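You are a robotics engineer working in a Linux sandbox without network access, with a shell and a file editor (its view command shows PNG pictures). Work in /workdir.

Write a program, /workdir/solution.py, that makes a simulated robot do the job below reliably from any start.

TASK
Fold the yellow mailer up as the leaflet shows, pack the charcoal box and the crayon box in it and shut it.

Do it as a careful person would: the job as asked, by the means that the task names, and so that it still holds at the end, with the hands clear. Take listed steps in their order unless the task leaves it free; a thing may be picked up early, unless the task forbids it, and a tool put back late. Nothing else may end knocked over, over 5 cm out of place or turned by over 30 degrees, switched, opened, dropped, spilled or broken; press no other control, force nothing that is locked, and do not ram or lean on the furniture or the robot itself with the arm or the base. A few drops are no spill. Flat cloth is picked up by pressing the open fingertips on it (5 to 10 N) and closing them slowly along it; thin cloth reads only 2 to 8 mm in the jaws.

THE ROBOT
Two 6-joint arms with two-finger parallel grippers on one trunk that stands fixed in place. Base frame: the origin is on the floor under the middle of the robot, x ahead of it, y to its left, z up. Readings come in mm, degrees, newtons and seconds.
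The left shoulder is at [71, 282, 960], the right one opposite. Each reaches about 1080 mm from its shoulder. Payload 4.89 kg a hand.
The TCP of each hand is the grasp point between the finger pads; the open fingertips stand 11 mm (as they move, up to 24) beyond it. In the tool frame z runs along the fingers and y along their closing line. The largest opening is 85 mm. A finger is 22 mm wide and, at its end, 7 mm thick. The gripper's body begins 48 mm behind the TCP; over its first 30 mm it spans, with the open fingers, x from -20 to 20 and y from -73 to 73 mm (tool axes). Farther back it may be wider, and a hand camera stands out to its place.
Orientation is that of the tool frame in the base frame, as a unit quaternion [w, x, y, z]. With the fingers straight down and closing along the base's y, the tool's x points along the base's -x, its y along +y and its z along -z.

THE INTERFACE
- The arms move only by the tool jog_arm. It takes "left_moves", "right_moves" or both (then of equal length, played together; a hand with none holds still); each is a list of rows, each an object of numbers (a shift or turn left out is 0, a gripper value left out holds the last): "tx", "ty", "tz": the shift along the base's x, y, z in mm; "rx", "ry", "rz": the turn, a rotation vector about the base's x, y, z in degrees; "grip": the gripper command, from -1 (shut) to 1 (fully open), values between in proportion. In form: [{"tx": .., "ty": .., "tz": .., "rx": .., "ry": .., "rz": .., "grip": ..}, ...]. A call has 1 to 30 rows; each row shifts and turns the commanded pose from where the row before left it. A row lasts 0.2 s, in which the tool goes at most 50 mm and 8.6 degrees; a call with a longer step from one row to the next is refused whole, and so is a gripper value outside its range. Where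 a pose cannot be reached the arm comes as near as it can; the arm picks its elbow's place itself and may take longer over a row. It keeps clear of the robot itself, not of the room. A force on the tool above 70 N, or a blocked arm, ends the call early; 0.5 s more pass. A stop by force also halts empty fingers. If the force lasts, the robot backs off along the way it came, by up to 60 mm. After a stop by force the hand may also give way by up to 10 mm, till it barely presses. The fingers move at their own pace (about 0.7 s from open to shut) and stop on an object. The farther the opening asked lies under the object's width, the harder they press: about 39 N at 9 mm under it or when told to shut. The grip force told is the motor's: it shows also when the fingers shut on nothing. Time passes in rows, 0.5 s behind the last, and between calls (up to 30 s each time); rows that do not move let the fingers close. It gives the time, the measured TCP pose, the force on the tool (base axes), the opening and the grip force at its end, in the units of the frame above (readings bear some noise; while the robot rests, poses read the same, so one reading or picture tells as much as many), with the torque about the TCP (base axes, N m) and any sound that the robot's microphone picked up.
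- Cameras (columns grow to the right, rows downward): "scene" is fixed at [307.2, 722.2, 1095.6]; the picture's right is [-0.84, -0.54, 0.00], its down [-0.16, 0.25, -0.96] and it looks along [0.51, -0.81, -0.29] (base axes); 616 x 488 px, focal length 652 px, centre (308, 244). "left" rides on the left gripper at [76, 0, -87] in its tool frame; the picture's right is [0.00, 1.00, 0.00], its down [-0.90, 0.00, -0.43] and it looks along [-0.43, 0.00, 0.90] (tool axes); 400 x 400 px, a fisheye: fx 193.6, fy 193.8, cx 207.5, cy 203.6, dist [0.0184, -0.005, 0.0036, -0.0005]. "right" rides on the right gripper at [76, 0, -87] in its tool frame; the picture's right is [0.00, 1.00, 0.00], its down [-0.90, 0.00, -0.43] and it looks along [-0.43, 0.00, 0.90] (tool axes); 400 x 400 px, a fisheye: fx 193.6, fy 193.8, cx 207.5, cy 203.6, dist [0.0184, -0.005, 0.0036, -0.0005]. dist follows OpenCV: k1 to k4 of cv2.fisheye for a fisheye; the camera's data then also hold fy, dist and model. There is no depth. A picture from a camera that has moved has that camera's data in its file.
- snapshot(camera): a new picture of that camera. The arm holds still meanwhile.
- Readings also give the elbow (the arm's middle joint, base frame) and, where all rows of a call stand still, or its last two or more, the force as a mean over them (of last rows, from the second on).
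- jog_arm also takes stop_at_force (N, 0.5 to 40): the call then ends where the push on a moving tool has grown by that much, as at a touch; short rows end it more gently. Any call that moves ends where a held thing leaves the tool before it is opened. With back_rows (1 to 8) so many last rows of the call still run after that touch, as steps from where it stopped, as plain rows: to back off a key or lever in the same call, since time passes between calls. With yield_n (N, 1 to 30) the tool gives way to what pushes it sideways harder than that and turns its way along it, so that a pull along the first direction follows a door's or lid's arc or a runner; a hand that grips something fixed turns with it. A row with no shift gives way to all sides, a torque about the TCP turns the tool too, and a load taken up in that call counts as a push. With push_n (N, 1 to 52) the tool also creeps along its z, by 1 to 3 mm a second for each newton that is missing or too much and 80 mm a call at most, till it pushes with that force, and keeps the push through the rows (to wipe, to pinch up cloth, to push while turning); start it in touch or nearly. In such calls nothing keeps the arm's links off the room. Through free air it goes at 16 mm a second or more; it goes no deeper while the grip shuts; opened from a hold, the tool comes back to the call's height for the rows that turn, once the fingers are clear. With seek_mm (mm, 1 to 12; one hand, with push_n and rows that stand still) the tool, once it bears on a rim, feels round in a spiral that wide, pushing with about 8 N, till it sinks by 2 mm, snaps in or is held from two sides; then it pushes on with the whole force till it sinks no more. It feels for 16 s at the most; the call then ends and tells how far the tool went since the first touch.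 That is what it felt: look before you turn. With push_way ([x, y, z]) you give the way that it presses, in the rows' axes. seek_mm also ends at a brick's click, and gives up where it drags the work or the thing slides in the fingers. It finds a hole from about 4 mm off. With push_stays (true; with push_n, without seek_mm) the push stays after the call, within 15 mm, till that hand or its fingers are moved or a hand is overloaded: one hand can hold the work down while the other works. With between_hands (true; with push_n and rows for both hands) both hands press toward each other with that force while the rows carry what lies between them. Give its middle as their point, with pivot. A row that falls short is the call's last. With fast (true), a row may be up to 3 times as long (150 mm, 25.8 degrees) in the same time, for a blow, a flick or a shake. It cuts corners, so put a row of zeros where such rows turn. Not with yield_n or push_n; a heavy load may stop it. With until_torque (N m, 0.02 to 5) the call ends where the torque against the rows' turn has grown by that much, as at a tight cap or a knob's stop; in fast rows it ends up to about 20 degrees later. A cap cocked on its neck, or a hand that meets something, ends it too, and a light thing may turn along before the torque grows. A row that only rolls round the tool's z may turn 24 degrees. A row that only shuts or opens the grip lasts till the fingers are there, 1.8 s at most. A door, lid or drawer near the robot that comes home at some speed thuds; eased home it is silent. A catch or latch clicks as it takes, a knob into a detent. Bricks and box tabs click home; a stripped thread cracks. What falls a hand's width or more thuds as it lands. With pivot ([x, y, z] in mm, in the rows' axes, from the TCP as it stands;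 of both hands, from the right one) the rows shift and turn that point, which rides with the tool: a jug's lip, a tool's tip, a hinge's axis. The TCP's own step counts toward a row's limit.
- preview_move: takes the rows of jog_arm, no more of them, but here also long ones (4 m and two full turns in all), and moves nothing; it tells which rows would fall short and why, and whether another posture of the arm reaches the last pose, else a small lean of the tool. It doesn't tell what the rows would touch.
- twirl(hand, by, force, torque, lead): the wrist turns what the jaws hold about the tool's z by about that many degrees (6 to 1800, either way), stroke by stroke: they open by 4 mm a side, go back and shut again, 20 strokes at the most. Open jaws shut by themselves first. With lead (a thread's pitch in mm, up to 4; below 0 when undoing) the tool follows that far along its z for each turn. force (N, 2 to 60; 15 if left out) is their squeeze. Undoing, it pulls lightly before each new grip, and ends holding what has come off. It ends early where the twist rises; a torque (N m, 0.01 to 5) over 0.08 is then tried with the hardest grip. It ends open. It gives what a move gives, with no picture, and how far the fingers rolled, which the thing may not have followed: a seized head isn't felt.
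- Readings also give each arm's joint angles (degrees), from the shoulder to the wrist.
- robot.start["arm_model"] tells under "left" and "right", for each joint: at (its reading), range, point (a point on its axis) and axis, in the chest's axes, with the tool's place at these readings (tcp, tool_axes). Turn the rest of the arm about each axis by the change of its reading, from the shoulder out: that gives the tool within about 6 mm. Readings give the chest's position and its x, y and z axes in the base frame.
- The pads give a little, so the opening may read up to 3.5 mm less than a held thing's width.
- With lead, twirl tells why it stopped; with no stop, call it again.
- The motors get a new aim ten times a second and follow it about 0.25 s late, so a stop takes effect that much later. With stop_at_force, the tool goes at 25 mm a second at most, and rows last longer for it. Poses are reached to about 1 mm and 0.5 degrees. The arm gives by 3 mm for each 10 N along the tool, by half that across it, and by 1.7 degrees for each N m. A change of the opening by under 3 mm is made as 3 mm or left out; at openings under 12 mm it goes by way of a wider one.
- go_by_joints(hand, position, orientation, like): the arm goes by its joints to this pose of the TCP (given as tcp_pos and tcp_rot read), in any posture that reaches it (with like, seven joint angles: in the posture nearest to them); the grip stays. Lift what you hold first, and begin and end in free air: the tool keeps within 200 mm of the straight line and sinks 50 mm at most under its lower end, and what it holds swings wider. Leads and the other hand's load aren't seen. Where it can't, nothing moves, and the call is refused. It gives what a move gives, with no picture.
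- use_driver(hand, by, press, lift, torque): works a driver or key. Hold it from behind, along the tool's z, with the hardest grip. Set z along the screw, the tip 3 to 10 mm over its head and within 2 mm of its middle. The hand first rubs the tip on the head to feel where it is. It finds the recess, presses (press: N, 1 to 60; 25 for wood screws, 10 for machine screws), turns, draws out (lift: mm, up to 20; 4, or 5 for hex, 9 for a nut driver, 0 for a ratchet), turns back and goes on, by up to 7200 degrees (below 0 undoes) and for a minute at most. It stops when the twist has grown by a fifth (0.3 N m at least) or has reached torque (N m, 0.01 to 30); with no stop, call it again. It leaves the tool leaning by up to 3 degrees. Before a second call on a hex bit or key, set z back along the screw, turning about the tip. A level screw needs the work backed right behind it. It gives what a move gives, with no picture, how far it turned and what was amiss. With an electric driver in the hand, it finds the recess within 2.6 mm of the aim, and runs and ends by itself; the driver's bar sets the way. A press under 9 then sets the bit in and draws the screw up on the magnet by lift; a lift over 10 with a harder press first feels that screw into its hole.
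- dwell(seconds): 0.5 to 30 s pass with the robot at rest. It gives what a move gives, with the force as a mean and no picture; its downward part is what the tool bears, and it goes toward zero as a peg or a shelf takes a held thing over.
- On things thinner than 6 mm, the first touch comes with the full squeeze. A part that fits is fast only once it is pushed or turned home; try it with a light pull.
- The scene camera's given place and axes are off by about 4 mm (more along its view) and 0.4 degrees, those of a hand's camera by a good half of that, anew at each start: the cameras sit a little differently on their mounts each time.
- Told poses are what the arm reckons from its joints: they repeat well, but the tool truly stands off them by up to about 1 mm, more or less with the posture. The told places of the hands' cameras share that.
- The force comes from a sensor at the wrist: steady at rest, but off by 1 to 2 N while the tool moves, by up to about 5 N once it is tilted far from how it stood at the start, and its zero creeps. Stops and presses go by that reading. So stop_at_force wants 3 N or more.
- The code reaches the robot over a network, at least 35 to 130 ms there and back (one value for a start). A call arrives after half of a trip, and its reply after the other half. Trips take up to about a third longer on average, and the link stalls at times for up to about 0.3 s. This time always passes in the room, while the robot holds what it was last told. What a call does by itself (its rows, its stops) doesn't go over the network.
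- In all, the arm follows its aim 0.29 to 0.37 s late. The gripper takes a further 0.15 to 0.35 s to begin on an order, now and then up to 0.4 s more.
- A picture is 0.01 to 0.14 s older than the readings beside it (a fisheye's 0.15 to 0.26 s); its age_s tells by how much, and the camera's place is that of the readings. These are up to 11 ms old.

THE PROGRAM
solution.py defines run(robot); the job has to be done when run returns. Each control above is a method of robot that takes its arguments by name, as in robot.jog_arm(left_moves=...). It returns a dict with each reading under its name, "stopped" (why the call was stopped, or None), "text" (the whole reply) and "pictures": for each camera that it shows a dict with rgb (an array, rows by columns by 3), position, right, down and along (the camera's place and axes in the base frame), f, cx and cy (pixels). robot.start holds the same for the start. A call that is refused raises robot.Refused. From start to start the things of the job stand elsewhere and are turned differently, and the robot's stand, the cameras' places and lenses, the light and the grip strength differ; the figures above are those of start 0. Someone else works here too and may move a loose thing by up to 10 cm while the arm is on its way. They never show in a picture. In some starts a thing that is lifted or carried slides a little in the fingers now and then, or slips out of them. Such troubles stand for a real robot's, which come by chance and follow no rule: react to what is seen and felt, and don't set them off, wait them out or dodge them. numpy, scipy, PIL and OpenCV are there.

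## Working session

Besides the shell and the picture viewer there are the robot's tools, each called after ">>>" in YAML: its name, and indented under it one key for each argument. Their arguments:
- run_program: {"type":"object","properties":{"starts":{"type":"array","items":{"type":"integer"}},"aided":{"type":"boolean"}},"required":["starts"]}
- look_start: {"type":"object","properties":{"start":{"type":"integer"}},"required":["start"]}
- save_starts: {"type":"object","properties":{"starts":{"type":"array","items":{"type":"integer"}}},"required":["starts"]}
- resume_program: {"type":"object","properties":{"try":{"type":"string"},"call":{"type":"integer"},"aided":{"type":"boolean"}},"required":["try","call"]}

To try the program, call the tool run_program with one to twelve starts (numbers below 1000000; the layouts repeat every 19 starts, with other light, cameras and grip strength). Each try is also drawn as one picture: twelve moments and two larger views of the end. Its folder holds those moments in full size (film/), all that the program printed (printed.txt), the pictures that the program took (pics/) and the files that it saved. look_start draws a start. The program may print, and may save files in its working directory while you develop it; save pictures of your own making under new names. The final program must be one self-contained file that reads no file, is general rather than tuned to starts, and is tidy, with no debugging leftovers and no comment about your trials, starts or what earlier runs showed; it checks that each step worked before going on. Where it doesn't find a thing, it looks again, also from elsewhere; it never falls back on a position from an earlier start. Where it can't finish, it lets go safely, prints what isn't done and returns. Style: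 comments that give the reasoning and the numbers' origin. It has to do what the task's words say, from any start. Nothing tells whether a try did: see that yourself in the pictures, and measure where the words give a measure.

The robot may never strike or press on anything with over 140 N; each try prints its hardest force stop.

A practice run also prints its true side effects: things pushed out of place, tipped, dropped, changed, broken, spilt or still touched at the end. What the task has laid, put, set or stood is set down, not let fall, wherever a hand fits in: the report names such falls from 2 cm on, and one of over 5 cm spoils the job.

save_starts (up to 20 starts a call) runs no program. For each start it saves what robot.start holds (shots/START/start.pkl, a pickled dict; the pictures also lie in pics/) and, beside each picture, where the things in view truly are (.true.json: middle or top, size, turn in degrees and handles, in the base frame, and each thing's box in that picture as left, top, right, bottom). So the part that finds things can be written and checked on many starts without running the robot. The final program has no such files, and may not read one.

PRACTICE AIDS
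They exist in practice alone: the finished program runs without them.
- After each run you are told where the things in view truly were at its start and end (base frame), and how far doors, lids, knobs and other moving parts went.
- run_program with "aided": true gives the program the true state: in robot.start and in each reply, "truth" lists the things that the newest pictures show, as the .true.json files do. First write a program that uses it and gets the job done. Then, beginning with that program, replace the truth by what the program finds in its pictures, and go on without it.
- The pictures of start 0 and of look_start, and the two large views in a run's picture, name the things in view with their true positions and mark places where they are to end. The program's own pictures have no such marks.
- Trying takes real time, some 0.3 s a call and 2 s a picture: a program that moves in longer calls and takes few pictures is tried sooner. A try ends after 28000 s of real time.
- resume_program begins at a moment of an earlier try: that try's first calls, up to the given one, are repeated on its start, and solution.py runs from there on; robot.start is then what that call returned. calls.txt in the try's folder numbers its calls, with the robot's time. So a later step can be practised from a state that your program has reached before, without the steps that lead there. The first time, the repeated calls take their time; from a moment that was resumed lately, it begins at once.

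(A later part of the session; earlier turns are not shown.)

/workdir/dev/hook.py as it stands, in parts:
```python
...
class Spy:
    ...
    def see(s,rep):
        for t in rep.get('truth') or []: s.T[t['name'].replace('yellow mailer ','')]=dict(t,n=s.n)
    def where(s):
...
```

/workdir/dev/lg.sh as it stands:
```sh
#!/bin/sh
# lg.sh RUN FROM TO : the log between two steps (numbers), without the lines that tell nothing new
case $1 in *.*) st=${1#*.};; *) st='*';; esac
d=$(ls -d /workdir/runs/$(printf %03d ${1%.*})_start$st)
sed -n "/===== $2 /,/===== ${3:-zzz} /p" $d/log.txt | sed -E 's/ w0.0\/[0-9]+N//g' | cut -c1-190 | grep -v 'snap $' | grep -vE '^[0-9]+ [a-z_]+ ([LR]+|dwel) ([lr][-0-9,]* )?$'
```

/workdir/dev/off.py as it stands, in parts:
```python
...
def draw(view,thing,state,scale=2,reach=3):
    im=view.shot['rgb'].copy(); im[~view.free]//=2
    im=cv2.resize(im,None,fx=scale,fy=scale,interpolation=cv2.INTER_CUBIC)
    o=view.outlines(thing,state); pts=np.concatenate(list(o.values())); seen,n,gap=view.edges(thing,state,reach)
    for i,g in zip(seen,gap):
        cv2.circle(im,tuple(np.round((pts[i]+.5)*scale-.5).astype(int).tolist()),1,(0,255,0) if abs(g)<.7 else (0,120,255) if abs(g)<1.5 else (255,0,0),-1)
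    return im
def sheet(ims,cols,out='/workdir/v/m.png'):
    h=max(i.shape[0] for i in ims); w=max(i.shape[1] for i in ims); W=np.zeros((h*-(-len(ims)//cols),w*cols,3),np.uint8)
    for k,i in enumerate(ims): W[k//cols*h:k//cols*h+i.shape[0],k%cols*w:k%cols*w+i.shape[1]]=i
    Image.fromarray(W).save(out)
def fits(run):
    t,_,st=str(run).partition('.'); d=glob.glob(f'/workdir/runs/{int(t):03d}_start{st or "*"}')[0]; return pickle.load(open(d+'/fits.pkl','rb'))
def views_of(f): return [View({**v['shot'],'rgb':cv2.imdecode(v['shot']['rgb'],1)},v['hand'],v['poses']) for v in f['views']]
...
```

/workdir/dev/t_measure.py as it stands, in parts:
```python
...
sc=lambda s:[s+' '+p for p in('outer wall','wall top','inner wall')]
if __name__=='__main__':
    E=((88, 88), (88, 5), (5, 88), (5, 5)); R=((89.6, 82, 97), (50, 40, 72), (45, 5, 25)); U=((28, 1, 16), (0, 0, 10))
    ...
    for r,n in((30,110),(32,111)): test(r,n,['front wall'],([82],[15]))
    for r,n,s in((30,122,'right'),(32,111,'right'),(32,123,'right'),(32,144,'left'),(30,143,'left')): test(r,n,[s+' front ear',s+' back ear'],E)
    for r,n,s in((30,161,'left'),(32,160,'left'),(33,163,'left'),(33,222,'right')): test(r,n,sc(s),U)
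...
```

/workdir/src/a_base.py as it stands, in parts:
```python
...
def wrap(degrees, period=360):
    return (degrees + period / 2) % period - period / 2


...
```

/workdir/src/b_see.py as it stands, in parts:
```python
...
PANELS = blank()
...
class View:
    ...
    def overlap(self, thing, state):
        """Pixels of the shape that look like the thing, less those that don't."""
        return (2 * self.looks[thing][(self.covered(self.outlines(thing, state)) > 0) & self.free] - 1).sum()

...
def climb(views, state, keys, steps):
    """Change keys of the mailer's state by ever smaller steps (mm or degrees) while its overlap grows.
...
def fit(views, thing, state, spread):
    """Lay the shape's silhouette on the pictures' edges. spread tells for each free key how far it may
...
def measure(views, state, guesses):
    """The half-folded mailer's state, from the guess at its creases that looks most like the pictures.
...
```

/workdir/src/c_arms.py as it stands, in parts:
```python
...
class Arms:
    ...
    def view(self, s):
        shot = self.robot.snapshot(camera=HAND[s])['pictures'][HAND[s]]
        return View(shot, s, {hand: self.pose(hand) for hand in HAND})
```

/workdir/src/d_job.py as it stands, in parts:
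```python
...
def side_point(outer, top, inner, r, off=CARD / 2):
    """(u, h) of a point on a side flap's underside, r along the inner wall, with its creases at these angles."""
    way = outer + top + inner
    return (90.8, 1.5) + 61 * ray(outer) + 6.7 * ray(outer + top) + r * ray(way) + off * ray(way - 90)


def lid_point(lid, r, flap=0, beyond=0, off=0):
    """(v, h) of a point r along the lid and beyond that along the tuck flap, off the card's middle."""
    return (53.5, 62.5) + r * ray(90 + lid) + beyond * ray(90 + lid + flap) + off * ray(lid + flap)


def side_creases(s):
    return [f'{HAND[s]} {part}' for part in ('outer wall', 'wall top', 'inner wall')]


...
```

```bash
cd /workdir && for d in runs/041_start*; do echo "## ${d#runs/}"; awk '/===== 8 /,/===== 11 /' $d/log.txt | grep -E 'curl_in|=====.*roll' | sed -E 's/ (ch|cr)=[-0-9,t]+//g; s/curl_in //; s/ (B|F|[LR][bf]e)=[0-9]+//g; s/ @=[-0-9,t]+//; s/ [lr][-0-9]+,[-0-9]+,2[3-7]//' | awk '/=====/{n=0; printf "\n  "; next} {n++; if(n>=5 && n<=8) {$1="";$2=""; printf "%s |", $0}}'; echo; done
```

```text
## 041_start0

    w24.1/3N l0,0,5 Li=41 Lo=90 Lt=37 |  w24.8/4N l-2,0,7 Li=40 Lt=62 |  w19.4/6N l-2,1,8 Li=51 Lo=88 Lt=83 |  w33.5/2N l-2,0,3 Li=70 Lo=89 Ltab=56,8.0 |
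    w24.5/2N r-1,0,5 Ri=38 Rt=45 |  w24.1/2N r1,1,6 Ri=34 Ro=89 Rt=77 |  w19.1/4N r0,-1,8 Ri=33 Rt=98 |  w32.8/3N r4,-1,4 Ri=54 Rtab=55,6.7 |
## 041_start1

    w24.9/2N l1,2,7 Li=38 Lo=92 Lt=39 |  w24.4/2N l-1,1,10 Li=36 Lt=67 |  w20.9/9N l1,0,11 Li=58 Lo=91 Lt=71 |  w34.8/3N l-4,1,4 Li=85 Lt=66 Ltab=55,9.7 |
    w24.4/2N r0,2,6 Ri=37 Rt=42 |  w25.5/3N r0,3,7 Ri=35 Rt=67 |  w18.7/6N r0,4,1 Ri=31 Rt=99 STOP stopped in row 4 (right hand): the held thing left the tool; the commanded pose is now the |  w18.7/7N r0,0,10 |
## 041_start10

    w24.1/2N l1,-1,8 Li=39 Lo=92 Lt=36 |  w25.2/3N l0,-3,11 Lo=90 Lt=60 |  w20.1/4N l0,-2,13 Li=78 Lt=55 |  w35.4/5N l-3,0,6 Li=107 Lo=89 Lt=43 Ltab=55,13.5 |
## 041_start11

    w24.0/2N l0,-2,5 Li=37 Lo=91 Lt=42 |  w24.4/3N l0,-2,6 Lo=90 Lt=66 |  w19.9/3N l1,0,7 Li=66 Lt=72 |  w34.0/2N l-3,-1,1 Li=72 Lt=80 Ltab=55,8.5 |
    w24.4/2N r1,1,6 Ri=41 Rt=37 |  w25.2/3N r1,0,8 Ri=40 Ro=89 Rt=63 |  w19.6/3N r2,1,6 Ri=33 Rt=97 |  w32.9/4N r4,1,5 Ri=53 Rt=98 Rtab=55,6.8 |
## 041_start12

    w23.7/2N l-3,1,8 Li=39 Lo=91 Lt=40 |  w24.4/4N l-4,0,10 Lo=90 Lt=62 |  w20.7/12N l-6,3,2 Li=95 Lo=88 Lt=52 |  Li=91 Lo=90 Lt=62 Ltab=56,10.2 |
## 041_start13

    w24.4/2N l0,0,6 Li=36 Lo=90 Lt=45 |  w23.9/2N l-1,0,5 Li=32 Lo=88 Lt=76 |  w20.4/6N l0,-1,8 Li=51 Lt=82 |  w31.2/2N Li=76 Lo=89 Lt=80 Ltab=59,7.0 |
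    w24.8/3N r-1,-2,10 Rt=38 |  w24.8/4N r0,-2,10 Ri=41 Rt=62 |  w18.8/6N r1,0,10 Ri=33 Ro=89 Rt=98 |  w34.0/3N r4,0,5 Ri=52 Ro=90 Rt=99 Rtab=54,7.2 |
## 041_start15

    w24.5/2N l0,1,6 Li=36 Lo=91 Lt=43 |  w24.8/4N l0,2,7 Li=35 Lo=90 Lt=67 |  w19.9/4N l-2,0,9 Li=57 Lt=79 |  w32.5/3N l-2,0,3 Li=73 Lt=81 Ltab=57,7.4 |
    r3,1,4 Ri=34 Rt=45 |  w25.2/4N r1,1,7 Rt=64 |  w18.9/4N r2,2,7 Ri=30 Rt=99 |  w33.9/5N r5,2,3 Ri=52 Rtab=53,7.1 |
## 041_start16

    w24.3/3N l0,0,6 Li=41 Lo=91 Lt=40 |  w24.9/3N l-1,0,7 Li=40 Lo=90 Lt=65 |  w20.7/9N Li=72 Lo=88 Lt=73 STOP stopped in row 10 (left hand): the held thing left the tool; the commanded pose is now the |  w20.7/8N l1,5,1 |
    w24.3/2N r1,0,6 Ri=40 Rt=41 |  w24.9/4N r1,1,7 Ri=39 Rt=66 |  w18.8/4N r2,0,8 Ri=32 Rt=99 |  w34.0/3N r3,0,4 Ri=53 Rtab=54,7.0 |
## 041_start17

    w24.1/3N l-1,3,6 Li=41 Lo=90 Lt=35 |  w24.8/3N l-2,3,8 Li=40 Lt=57 |  w20.4/7N l-2,3,1 Li=75 Lo=88 Lt=68 STOP stopped in row 8 (left hand): the held thing left the tool; the commanded pose is now the |  w20.4/9N l-1,4,3 Li=76 Lt=69 |
    w24.4/2N r3,0,8 Ri=44 Rt=37 |  w24.8/4N r3,0,10 Ri=42 Ro=89 Rt=65 |  w18.5/4N r3,0,10 Ri=36 Rt=98 |  w33.7/2N r3,1,4 Ri=53 Rtab=55,6.9 |
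## 041_start18

    w24.4/3N l-1,-1,5 Li=36 Lt=38 |  w24.4/2N l-1,0,5 Li=32 Lo=88 Lt=69 |  w20.0/4N l-1,-1,10 Li=47 Lt=82 |  Li=74 Lt=80 Ltab=57,8.4 |
    w24.9/2N r1,-1,6 Rt=42 |  w24.9/3N r0,0,6 Ri=35 Rt=67 |  w18.7/7N Rt=99 STOP stopped in row 4 (right hand): the held thing left the tool; the commanded pose is now the |  w18.7/7N r0,2,7 |
## 041_start7

    w24.9/2N l1,0,7 Li=38 Lo=90 Lt=41 |  w25.3/3N l0,0,7 Li=35 Lo=88 Lt=67 |  w20.9/5N l0,0,8 Li=48 Lt=82 |  Li=74 Lo=89 Lt=79 Ltab=56,8.5 |
    w25.3/2N r0,-1,8 Ri=36 Rt=42 |  w25.3/3N r0,1,7 Ri=33 Ro=89 Rt=71 |  w19.6/3N r1,1,7 Ri=31 Rt=98 |  w34.1/2N r2,1,3 Ri=52 Ro=90 Rt=99 Rtab=54,7.0 |
## 041_start9

    w24.3/2N l0,0,5 Li=41 Lt=32 |  w24.0/3N l-1,1,5 Li=37 Lo=90 Lt=69 |  w19.8/9N l-1,3,-2 Li=66 Lo=88 Lt=77 STOP stopped in row 8 (left hand): the held thing left the tool; the commanded pose is now the |  w19.8/9N l0,2,3 |
    w24.3/2N r1,1,6 Rt=42 |  r1,1,3 Ri=24 Rt=83 |  w19.8/5N r0,0,4 Ri=32 Rt=99 |  w32.3/2N r3,0,0 Ri=54 Rtab=56,5.9 |
```

```bash
cd /workdir && for d in runs/041_start*; do echo "## ${d#runs/}"; awk '/===== 3 /,/===== 8 /' $d/log.txt | grep -E '=====| [BF]=' | sed -E 's/ (ch|cr)=[-0-9,t]+//g; s/ @=[-0-9,t]+//' | awk '/=====/{printf "\n  %s: ", $2; next} /FIT/{for(i=1;i<=NF;i++) if($i~/^[BF]=/) printf "[%s] ", $i; next} {for(i=1;i<=NF;i++) if($i~/^[BF]=/) printf "%s ", $i}'; echo; done; dev/lg.sh 41.12 3 5 | sed -E 's/ (ch|cr)=[-0-9,t]+//g'
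```

```text
## 041_start0

  3: B=84 F=1 B=85 B=79 B=40 B=141 B=81 [B=79(-3)] 
  4: B=80 F=14 F=50 F=22 F=138 F=139 F=82 [F=80(-1)] 
  5: F=78 B=75 
  6: F=77 B=74 
  7: F=92 F=82 B=88 B=82 
  8: 
## 041_start1

  3: B=85 F=1 B=78 B=40 B=140 B=81 [B=79(-2)] 
  4: B=80 F=13 F=46 F=19 F=138 F=139 F=82 [F=100(+18)] 
  5: F=80 F=79 B=74 [F=99(+20)] 
  6: [F=100(+21)] F=81 F=80 F=79 B=73 [F=100(+21)] 
  7: B=87 B=81 [F=101(+21)] 
  8: 
## 041_start10

  3: B=86 F=1 B=87 B=86 B=80 B=41 B=140 B=141 B=81 [B=79(-2)] 
  4: B=80 F=14 F=50 F=22 F=138 F=81 [F=114(+33)] 
  5: F=80 F=79 B=74 [F=114(+35)] 
  6: [F=115(+36)] F=80 F=77 B=71 [F=114(+38)] 
  7: B=90 B=81 F=74 [F=114(+40)] 
  8: 
## 041_start11

  3: B=84 F=1 B=86 B=79 B=40 B=140 B=141 B=81 [B=78(-2)] 
  4: B=80 F=13 F=46 F=19 F=139 F=140 F=83 [F=81(-2)] 
  5: F=80 F=79 B=75 B=73 
  6: F=78 B=74 
  7: F=92 F=83 B=88 B=81 
  8: 
## 041_start12

  3: B=85 F=1 B=86 B=79 B=40 B=140 B=141 B=81 [B=79(-2)] 
  4: B=80 F=13 F=46 F=19 F=139 F=140 F=83 [F=80(-3)] 
  5: F=79 F=78 B=74 
  6: B=72 
  7: F=92 F=83 B=88 B=81 
  8: 
## 041_start13

  3: B=86 F=1 B=87 B=80 B=41 B=140 B=141 B=81 [B=78(-2)] 
  4: B=80 F=15 F=51 F=22 F=138 F=139 F=82 [F=81(-1)] 
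  5: F=78 B=75 B=74 
  6: F=77 B=73 
  7: F=91 F=82 B=89 B=81 
  8: 
## 041_start15

  3: B=83 F=1 B=86 B=79 B=40 B=140 B=81 [B=78(-2)] 
  4: B=80 F=13 F=47 F=20 F=139 F=141 F=83 [F=81(-1)] 
  5: F=80 F=78 B=74 
  6: B=73 
  7: F=91 F=83 B=89 B=81 
  8: 
## 041_start16

  3: B=84 F=1 B=86 B=79 B=40 B=140 B=81 [B=78(-3)] 
  4: B=80 F=14 F=50 F=22 F=138 F=139 F=82 [F=81(-1)] 
  5: F=78 B=74 
  6: B=73 
  7: F=91 F=82 B=88 B=81 
  8: 
## 041_start17

  3: B=86 F=1 B=85 B=78 B=40 B=140 B=141 B=81 [B=79(-2)] 
  4: B=80 F=13 F=46 F=19 F=138 F=139 F=82 [F=80(-2)] 
  5: F=78 F=77 B=74 
  6: B=73 
  7: F=92 F=82 B=89 B=81 
  8: 
## 041_start18

  3: B=86 F=1 B=85 B=79 B=41 B=140 B=141 B=81 [B=78(-2)] 
  4: B=80 F=14 F=50 F=22 F=138 F=139 F=82 [F=81(-1)] 
  5: F=78 F=77 B=74 
  6: B=73 
  7: F=92 F=82 B=88 B=81 
  8: 
## 041_start7

  3: B=85 F=1 B=86 B=80 B=41 B=140 B=141 B=81 [B=79(-2)] 
  4: B=80 F=12 F=47 F=19 F=138 F=139 F=82 [F=81(-1)] 
  5: F=77 B=74 
  6: F=76 B=73 
  7: F=91 F=82 B=89 B=81 
  8: 
## 041_start9

  3: B=83 F=1 B=85 B=84 B=77 B=40 B=140 B=80 [B=79(-1)] 
  4: F=14 F=47 F=20 F=139 F=140 F=82 [F=80(-2)] 
  5: F=77 B=74 
  6: F=78 B=72 
  7: F=92 F=82 B=88 B=81 
  8: 
===== 3 fold up the back wall 58
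62 lift_edge R w85.6/2N l-4,-7,29 r1,-3,6 
63 lift_edge R w85.1/2N l-4,-7,29 r2,0,4 
64 lift_edge R w85.1/2N l-5,-7,29 r8,2,0 @=642,5,-90 Rw=13
65 lift_edge R w85.6/3N l-5,-6,29 r9,0,7 @=643,5,-90 Rw=48
66 lift_edge R l-5,-6,29 Rw=20
68 pinch_wing R w2.8/10N l-4,-4,28 r-2,2,4 Rw=49
69 pinch_wing L l-3,1,3 r-1,-1,6 @=643,4,-90
70 pinch_wing L l-3,2,2 r-1,-1,5 
72 hold L w85.6/4N l-3,-2,31 r-1,1,4 
73 raise_lid R w3.2/9N l-2,-3,32 r-4,0,-1 B=85 F=1 lid=4
74 raise_lid R w3.2/9N l-2,-3,32 @=643,3,-90 B=86 Rw=-20 lid=3
75 raise_lid R w3.2/10N l-2,-2,32 Rw=0
76 raise_lid R l-2,-2,32 B=79 Rw=6
77 raise_lid R l-2,-2,32 B=40 Rw=4
79 back_wall R l0,-1,31 lid=0
80 back_wall R l-1,-2,31 r-1,10,9 B=140 Rbe=-10 lid=-4
81 back_wall dwel l-1,-2,32 r0,9,9 @=643,3,-91 B=141 Rbe=-11
82 back_wall R l-1,-2,32 B=81 Lbe=-1 Rbe=-1 lid=0
   FIT mailer 0.92 643.1,3.4,269.4 err 0.1,0.4,0.4 B=79(-2) lid=2(+3) Rw=5(+1)
===== 4 fold up the front wall 90
94 lift_edge R l-4,-5,30 r1,-2,7 
95 lift_edge R l-4,-4,30 r2,-6,3 
96 lift_edge R l-5,3,28 r2,-11,-2 @=647,3,-89 B=80 F=13
97 lift_edge R l-5,3,28 r3,-14,8 F=46
98 lift_edge R l-5,3,28 F=19
100 front_wall R w40.7/2N l-5,3,28 r-3,-10,6 F=139 Lfe=-8 Rfe=-8
101 front_wall dwel l-4,4,30 r-4,-9,5 F=140 Lfe=-12 Rfe=-12
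102 front_wall R l-4,3,31 r-3,-1,0 F=83 Lfe=-1 Rfe=-1
   FIT mailer 0.92 649.1,4.1,270.0 err 2.1,1.1,-1.0 F=80(-3)
===== 5 fold in the right ears 107
```

```bash
cd /workdir && cat > /tmp/a.py <<'E'
exec(open('/workdir/dev/off.py').read())
ims=[]
for run in ('41.10','41.1','41.12'):
    f=[f for f in fits(run) if f['step']==4][0]
    vs=views_of(f)
    print(run,f['share'],{k:round(v,1) for k,v in f['before'].items() if not isinstance(k,tuple)},f['after']['front wall'])
    for a in (70,82,94,106,118):
        print('  ',a,[round(v.overlap('mailer',{**f['before'],'front wall':a})) for v in vs])
    for v in vs:
        ims.append(draw(v,'mailer',{**f['after'],'front wall':82},1)); ims.append((np.stack([v.looks['mailer']]*3,-1)*255).astype(np.uint8))
sheet(ims,4)
E
python3 /tmp/a.py
```

```text
41.10 0.6976744186046512 {'x': np.float64(646.3), 'y': np.float64(-2.0), 'yaw': np.float64(270.9), 'back wall': np.float64(78.6), 'lid': np.float64(2.2), 'right lid wing': np.float64(3.9), 'front wall': 114} 114.48127018838221
   70 [10148, 7335]
   82 [11439, 8007]
   94 [11710, 8033]
   106 [11731, 8041]
   118 [11729, 8071]
41.1 0.7147239263803681 {'x': np.float64(647.2), 'y': np.float64(3.3), 'yaw': np.float64(271.0), 'back wall': np.float64(78.8), 'lid': np.float64(2.4), 'right lid wing': np.float64(3.8), 'front wall': 102} 99.70101221604835
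   70 [10617, 7689]
   82 [11928, 8298]
   94 [12167, 8312]
   106 [12185, 8320]
   118 [12186, 8328]
41.12 0.9230769230769231 {'x': np.float64(643.1), 'y': np.float64(3.4), 'yaw': np.float64(269.4), 'back wall': np.float64(78.8), 'lid': np.float64(2.3), 'right lid wing': np.float64(4.5), 'front wall': 98} 79.73881328127578
   70 [11274, 7358]
   82 [12606, 7920]
   94 [12732, 7949]
   106 [12774, 7956]
   118 [12773, 7956]
```

View /workdir/v/m.png

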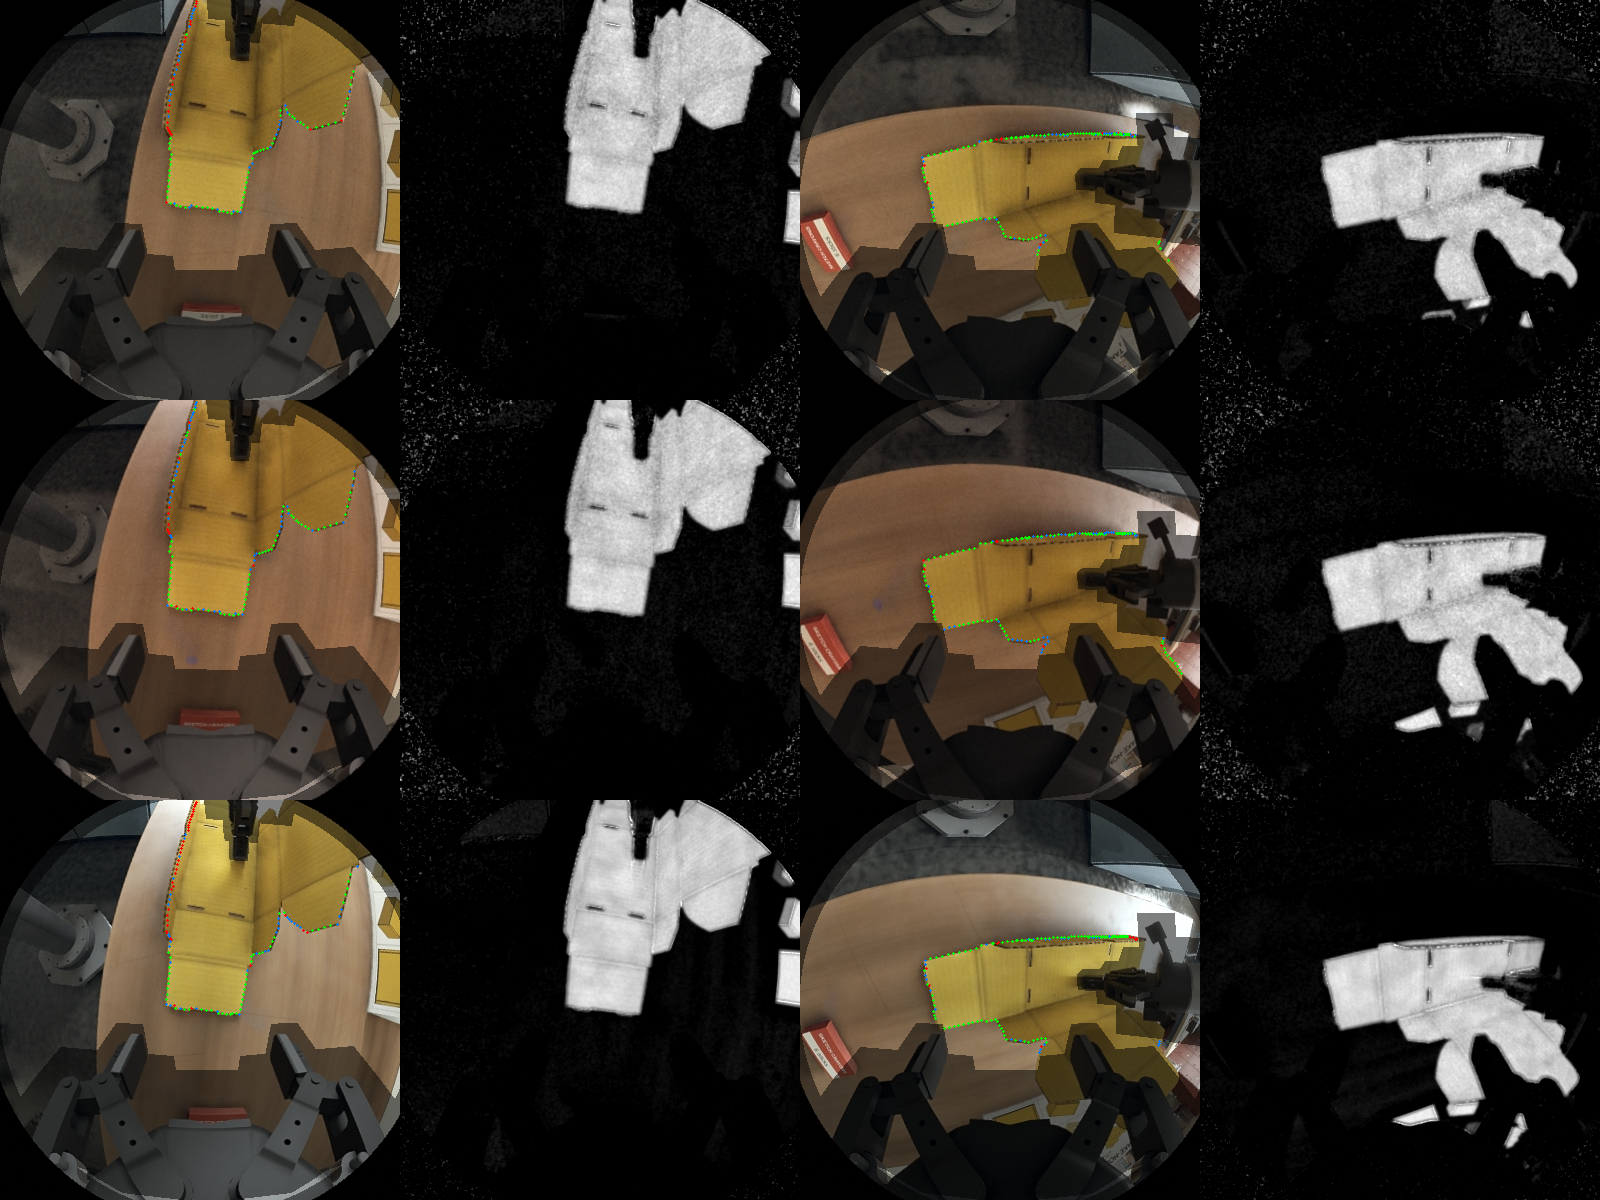

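```bash
cd /workdir && nproc && cat > dev/evalm.py <<'E'
"""evalm.py NAME... : replay the saved looks of whole runs through a variant of measure()"""
import os; os.environ['OMP_NUM_THREADS']=os.environ['OPENBLAS_NUM_THREADS']='1'
exec(open('/workdir/dev/off.py').read()); cv2.setNumThreads(1)
from multiprocessing import Pool
def guesses_for(creases,step,truth):
    c=set(creases)
    def G(names,*gs): return [dict(zip(names,g)) for g in gs]
    if not c: return [{}]
    if 'back wall' in c: return G(('back wall','lid','right lid wing'),(82,0,3),(40,0,3),(0,0,17))
    if 'front wall' in c: return G(['front wall'],[82],[15])
    if 'tuck flap' in c: return G(('lid','tuck flap'),(91,88),(50,60),(55,0),(0,52),(0,0))
    sd=creases[0].split()[0]
    if 'ear' in creases[0]: return G([sd+' front ear',sd+' back ear'],(88,88),(88,5),(5,88),(5,5))
    if 'wing' in creases[0]: return G(creases,[95],[5])
    names=[f'{sd} {p}' for p in('outer wall','wall top','inner wall')]
    return G(names,(28,1,16),(0,0,10)) if step in(7,9) else G(names,(89.6,82,97),(50,40,72),(45,5,25))
exec(open('/workdir/dev/variants.py').read())
def one(arg):
    name,run=arg; out=[]; prev=None; mine=None; t0=time.process_time()
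    for f in fits(run):
        if f['thing']!='mailer': continue
        if f['spread']['x']!=4: prev=mine=f['after']; continue
        creases=[k for k,v in f['spread'].items() if v==8]
        state={k:(mine[k] if prev and k in prev and k in mine and prev[k]==v else v) for k,v in f['before'].items() if k not in creases}
        st,share=globals()[name](views_of(f),state,guesses_for(creases,f['step'],f['truth']))
        if f['share']>.6: prev=f['after']; mine=st if share>.6 else f['after']
        T=f['truth']; m=T['yellow mailer']
        out.append(dict(run=run,n=f['n'],step=f['step'],share=share,xy=np.hypot(st['x']-m['centre'][0],st['y']-m['centre'][1]),yaw=wrap(st['yaw']-m['yaw']),
            err={k:st[k]-T[k]['now'] for k in st if k in PANELS and k in T},creases=creases))
    return out,time.process_time()-t0
if __name__=='__main__':
    runs=[d.split('/')[-1].replace('_start','.') for r in os.environ.get('RUNS','039 041').split() for d in sorted(glob.glob(f'/workdir/runs/{r}_start*'))]
    for name in sys.argv[1:]:
        with Pool() as p: res=p.map(one,[(name,r) for r in runs])
        R=[x for o,_ in res for x in o]
        print('==',name,len(R),'cpu/look %.1f'%(sum(t for _,t in res)/len(R)),'share min %.2f p10 %.2f'%(min(x['share'] for x in R),np.percentile([x['share'] for x in R],10)),'xy mean %.2f max %.1f'%(np.mean([x['xy'] for x in R]),max(x['xy'] for x in R)),'yaw max %.1f'%max(abs(x['yaw']) for x in R))
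        for x in R:
            bad={k:round(v) for k,v in x['err'].items() if abs(v)>14 and not(k.endswith('outer wall') and x['step'] in(7,9) and v<0)}
            if bad or x['share']<.66 or x['xy']>3.5: print('  ',x['run'],x['n'],x['step'],'%.2f %.1f'%(x['share'],x['xy']),bad)
E
cat > dev/variants.py <<'E'
def A(views,state,guesses): return measure(views,state,guesses)
def B(views,state,guesses):
    place={'x':4,'y':4,'yaw':2}
    results=[]
    for i,guess in enumerate(guesses):
        trial=fit(views,'mailer',{**state,**guess},place)[0]
        score,trial=climb(views,trial,list(guess),(12,4))
        results.append((score-60*len(views)*(i>0),trial))
    state=max(results,key=lambda r:r[0])[1]
    return fit(views,'mailer',state,{**place,**{name:8 if name in guesses[0] else 4 for name in PANELS if name in state}})
def C(views,state,guesses):
    results=[]
    for i,guess in enumerate(guesses):
        trial={**state,**guess}
        spread={'x':4,'y':4,'yaw':2,**{name:8 if name in guess else 4 for name in PANELS if name in trial}}
        trial,share=fit(views,'mailer',trial,spread)
        results.append((sum(v.overlap('mailer',trial)-60*(i>0) for v in views),trial,share))
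    return max(results,key=lambda r:r[0])[1:]
E
time python3 dev/evalm.py A B C 2>&1 | cut -c1-170 | awk '/^==/{n=0} {n++; if(n<=32) print}'
```

```text
2
== A 281 cpu/look 0.3 share min 0.51 p10 0.73 xy mean 1.64 max 6.7 yaw max 1.9
   039.2 196 8 0.51 1.9 {}
   039.2 226 10 0.80 2.5 {'right outer wall': -35}
   039.2 319 15 0.55 2.9 {}
   039.3 224 10 0.86 1.4 {'right outer wall': -34}
   039.4 206 10 0.85 2.4 {'right outer wall': -34}
   039.4 318 15 0.72 1.6 {'left lid wing': 23}
   039.4 333 16 0.78 1.7 {'left lid wing': 21, 'right lid wing': 59}
   039.4 367 17 0.81 1.9 {'right lid wing': 59, 'left lid wing': 21, 'lid': 30}
   039.5 242 10 0.85 2.9 {'right outer wall': -35}
   039.5 350 16 0.73 3.9 {}
   039.6 148 6 0.83 3.6 {}
   039.6 212 9 0.82 0.5 {'left wall top': -83, 'left inner wall': -100}
   039.6 219 10 0.79 1.0 {'left wall top': -83, 'left inner wall': -100}
   039.6 234 10 0.91 3.1 {'left wall top': -83, 'left inner wall': -100, 'right outer wall': -33}
   039.6 262 11 0.75 2.6 {'left wall top': -66, 'left inner wall': -68, 'right wall top': 34, 'right inner wall': 32}
   039.6 277 12 0.89 2.8 {'left wall top': -66, 'left inner wall': -67}
   039.6 292 12 0.86 3.0 {'left wall top': -67, 'left inner wall': -67}
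   039.6 307 12 0.88 3.1 {'left wall top': -67, 'left inner wall': -67}
   039.6 322 12 0.85 2.6 {'left wall top': -67, 'left inner wall': -67}
   039.8 238 10 0.87 2.1 {'right outer wall': -34}
   041.1 107 4 0.71 1.9 {'front wall': 18}
   041.1 119 5 0.71 2.4 {'front wall': 20}
   041.1 126 6 0.73 2.5 {'front wall': 21}
   041.1 140 6 0.72 5.7 {'front wall': 21}
   041.1 156 7 0.64 6.7 {'front wall': 21}
   041.1 192 8 0.73 1.5 {'front wall': 19}
   041.1 375 15 0.91 2.3 {'lid': 26}
   041.10 123 4 0.70 1.0 {'front wall': 33}
   041.10 135 5 0.74 1.4 {'front wall': 35}
   041.10 142 6 0.75 2.8 {'front wall': 36}
   041.10 156 6 0.72 1.1 {'front wall': 38, 'left front ear': 14}
== B 281 cpu/look 0.4 share min 0.51 p10 0.75 xy mean 1.63 max 3.9 yaw max 1.7
   039.2 196 8 0.52 1.8 {}
   039.2 226 10 0.80 2.5 {'right outer wall': -35}
   039.2 319 15 0.61 3.3 {}
   039.3 224 10 0.86 1.5 {'right outer wall': -34}
   039.3 316 15 0.89 0.9 {'left lid wing': 54}
   039.3 331 16 0.83 3.0 {'left lid wing': 55}
   039.3 364 17 0.93 1.8 {'left lid wing': 55, 'lid': 28}
   039.4 206 10 0.85 2.5 {'right outer wall': -34}
   039.5 242 10 0.85 2.9 {'right outer wall': -35}
   039.5 335 15 0.92 1.3 {'left lid wing': 39}
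   039.5 350 16 0.71 3.9 {'left lid wing': 38}
   039.5 383 17 0.84 2.4 {'left lid wing': 39, 'lid': 19}
   039.6 148 6 0.84 3.6 {}
   039.6 212 9 0.82 0.6 {'left wall top': -80, 'left inner wall': -101}
   039.6 219 10 0.78 1.0 {'left wall top': -80, 'left inner wall': -101}
   039.6 234 10 0.89 3.1 {'left wall top': -80, 'left inner wall': -101, 'right outer wall': -33}
   039.6 262 11 0.75 2.6 {'left wall top': -63, 'left inner wall': -68, 'right wall top': 34, 'right inner wall': 32}
   039.6 277 12 0.89 2.8 {'left wall top': -63, 'left inner wall': -68}
   039.6 292 12 0.86 3.0 {'left wall top': -63, 'left inner wall': -68}
   039.6 307 12 0.87 3.1 {'left wall top': -64, 'left inner wall': -68}
   039.6 322 12 0.86 2.5 {'left wall top': -64, 'left inner wall': -68}
   039.8 238 10 0.87 2.2 {'right outer wall': -34}
   039.8 329 15 0.91 1.7 {'left lid wing': 36}
   039.8 344 16 0.79 2.1 {'left lid wing': 32}
   039.8 377 17 0.91 1.2 {'left lid wing': 32}
   041.1 156 7 0.75 3.6 {}
   041.1 327 13 0.89 1.5 {'left lid wing': 40}
   041.1 342 14 0.77 2.5 {'left lid wing': 45, 'right lid wing': 15}
   041.1 375 15 0.92 2.2 {'right lid wing': 16, 'left lid wing': 45}
   041.11 298 13 0.74 0.5 {'left lid wing': 25}
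   041.11 313 14 0.82 1.7 {'left lid wing': 18}
== C 281 cpu/look 0.4 share min 0.38 p10 0.73 xy mean 1.62 max 3.9 yaw max 1.7
   039.2 196 8 0.51 1.9 {}
   039.2 226 10 0.54 2.8 {'right outer wall': -29, 'right wall top': 16, 'right inner wall': 19}
   039.2 319 15 0.58 2.4 {}
   039.3 224 10 0.56 1.6 {'right outer wall': -33, 'right wall top': 43, 'right inner wall': 60}
   039.4 206 10 0.58 3.2 {'right outer wall': -34, 'right wall top': 17, 'right inner wall': 21}
   039.5 242 10 0.50 3.4 {'right outer wall': -21, 'right inner wall': 14}
   039.5 350 16 0.72 3.9 {}
   039.6 148 6 0.84 3.6 {}
   039.6 212 9 0.38 1.5 {'left wall top': -69, 'left inner wall': -91}
   039.6 234 10 0.64 3.5 {'right outer wall': -33, 'right wall top': 17, 'right inner wall': 21}
   039.6 262 11 0.73 2.3 {'left wall top': 29, 'left inner wall': 23, 'right wall top': 34, 'right inner wall': 32}
   039.6 277 12 0.89 2.8 {'left wall top': 29, 'left inner wall': 23}
   039.6 292 12 0.86 3.0 {'left wall top': 29, 'left inner wall': 23}
   039.6 307 12 0.88 3.1 {'left wall top': 29, 'left inner wall': 23}
   039.6 322 12 0.87 2.6 {'left wall top': 29, 'left inner wall': 23}
   039.8 238 10 0.51 2.4 {'right outer wall': -24, 'right inner wall': 17}
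   041.12 277 8 0.63 1.5 {'left outer wall': 28, 'left wall top': 42, 'left inner wall': 25}
   041.12 291 8 0.62 1.7 {'left outer wall': 26, 'left wall top': 34, 'left inner wall': 25}
   041.15 193 8 0.52 2.7 {}
   041.15 314 13 0.59 3.2 {}
   041.15 330 13 0.66 1.3 {}
real	3m2.865s
user	5m5.908s
sys	0m4.083s
```

```bash
cd /workdir && sed -i "s/err={k:st\[k\]-T\[k\]\['now'\] for k in st if k in PANELS and k in T}/err={k:st[k]-T[k]['now'] for k in st if k in PANELS and k in T and T[k]['n']>=f['n']-3}/; s/ and not(k.endswith('outer wall') and x\['step'\] in(7,9) and v<0)//; s/for d in sorted(glob.glob(f'\/workdir\/runs\/{r}_start\*'))\]/for d in sorted(glob.glob(f'\/workdir\/runs\/{r}_start*')) if not d.endswith('039_start6')]/" dev/evalm.py && cat >> dev/variants.py <<'E'
def climb2(views, state, keys, steps, cost):
    first = state
    def score(trial):
        return sum(view.overlap('mailer', trial) - cost*sum((trial[key] - first[key])**2 for key in keys) for view in views)
    best = score(state)
    for step in steps if keys else ():
        for _ in range(8):
            trials = [{**state, key: state[key] + change} for key in keys for change in (-step, step)]
            scores = [score(trial) for trial in trials]
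            if max(scores) <= best:
                break
            best, state = max(scores), trials[int(np.argmax(scores))]
    return best, state
def D(views,state,guesses,cost=.3):
    place={'x':4,'y':4,'yaw':2}
    results=[]
    for i,guess in enumerate(guesses):
        trial=fit(views,'mailer',{**state,**guess},place)[0]
        score,trial=climb2(views,trial,list(guess),(12,4),cost)
        results.append((score-60*len(views)*(i>0),trial))
    state=max(results,key=lambda r:r[0])[1]
    return fit(views,'mailer',state,{**place,**{name:8 if name in guesses[0] else 4 for name in PANELS if name in state}})
E
time python3 dev/evalm.py D 2>&1 | cut -c1-170 | head -70
```

```text
== D 266 cpu/look 0.4 share min 0.51 p10 0.75 xy mean 1.61 max 4.0 yaw max 1.7
   039.2 196 8 0.51 1.9 {}
   039.2 319 15 0.61 3.3 {}
   039.5 350 16 0.73 4.0 {}
   041.1 156 7 0.75 3.6 {}
   041.12 196 8 0.59 3.4 {'left outer wall': 27, 'left wall top': 42, 'left inner wall': 27}
   041.12 229 8 0.51 2.1 {'left outer wall': 27, 'left wall top': 42, 'left inner wall': 26}
   041.12 277 8 0.63 1.5 {'left outer wall': 29, 'left wall top': 40, 'left inner wall': 25}
   041.12 291 8 0.62 1.6 {'left outer wall': 33, 'left wall top': 42, 'left inner wall': 25}
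   041.15 193 8 0.53 2.7 {}
   041.15 314 13 0.59 3.6 {}
   041.9 148 6 0.82 3.7 {}
real	1m14.150s
user	1m51.844s
sys	0m1.572s
```

```bash
cd /workdir && cat > /tmp/a.py <<'E'
import sys; sys.argv=['x']
exec(open('/workdir/dev/evalm.py').read().split("if __name__")[0])
ims=[]
for run,n in (('41.12',196),('41.15',193),('41.15',314),('39.2',196)):
    f=[f for f in fits(run) if f['n']==n][0]
    vs=views_of(f); T=f['truth']
    creases=[k for k,v in f['spread'].items() if v==8]
    gs=guesses_for(creases,f['step'],T)
    true={**f['after'],**{k:T[k]['now'] for k in f['after'] if k in PANELS and k in T}}
    st,sh=fit(vs,'mailer',true,{'x':4,'y':4,'yaw':2})
    print(run,n,'true share',round(sh,2),[round(v.overlap('mailer',st)) for v in vs],'found',[round(v.overlap('mailer',f['after'])) for v in vs])
    print('   ',{k:(round(f['after'][k]),round(true[k])) for k in true if k in PANELS})
    for v in vs:
        ims.append(draw(v,'mailer',f['after'],1)); ims.append(draw(v,'mailer',st,1))
sheet(ims,4)
E
python3 /tmp/a.py
```

```text
41.12 196 true share 0.72 [4507, 1668] found [4544, 1589]
    {'back wall': (81, 81), 'lid': (1, 0), 'right lid wing': (2, 4), 'front wall': (82, 82), 'right front ear': (88, 86), 'right back ear': (92, 88), 'left front ear': (87, 88), 'left back ear': (88, 89), 'left outer wall': (77, 51), 'left wall top': (100, 40), 'left inner wall': (100, 71)}
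41.15 193 true share 0.55 [2038, 297] found [2057, 318]
    {'back wall': (87, 88), 'lid': (1, 0), 'right lid wing': (4, 4), 'front wall': (88, 88), 'right front ear': (88, 87), 'right back ear': (92, 87), 'left front ear': (87, 90), 'left back ear': (88, 90), 'left outer wall': (96, 90), 'left wall top': (82, 78), 'left inner wall': (97, 101)}
41.15 314 true share 0.62 [-2569, -982] found [-2562, -958]
    {'back wall': (88, 90), 'lid': (3, 0), 'right lid wing': (3, 4), 'front wall': (89, 89), 'right front ear': (84, 90), 'right back ear': (92, 90), 'left front ear': (88, 90), 'left back ear': (88, 90), 'left outer wall': (93, 90), 'left wall top': (83, 78), 'left inner wall': (97, 101), 'right outer wall': (89, 90), 'right wall top': (82, 81), 'right inner wall': (97, 98), 'left lid wing': (104, 97)}
39.2 196 true share 0.49 [2425, 742] found [2420, 739]
    {'back wall': (86, 88), 'lid': (3, 0), 'right lid wing': (5, 4), 'front wall': (89, 88), 'right front ear': (86, 87), 'right back ear': (91, 88), 'left front ear': (87, 90), 'left back ear': (88, 90), 'left outer wall': (88, 90), 'left wall top': (82, 79), 'left inner wall': (97, 100)}
```

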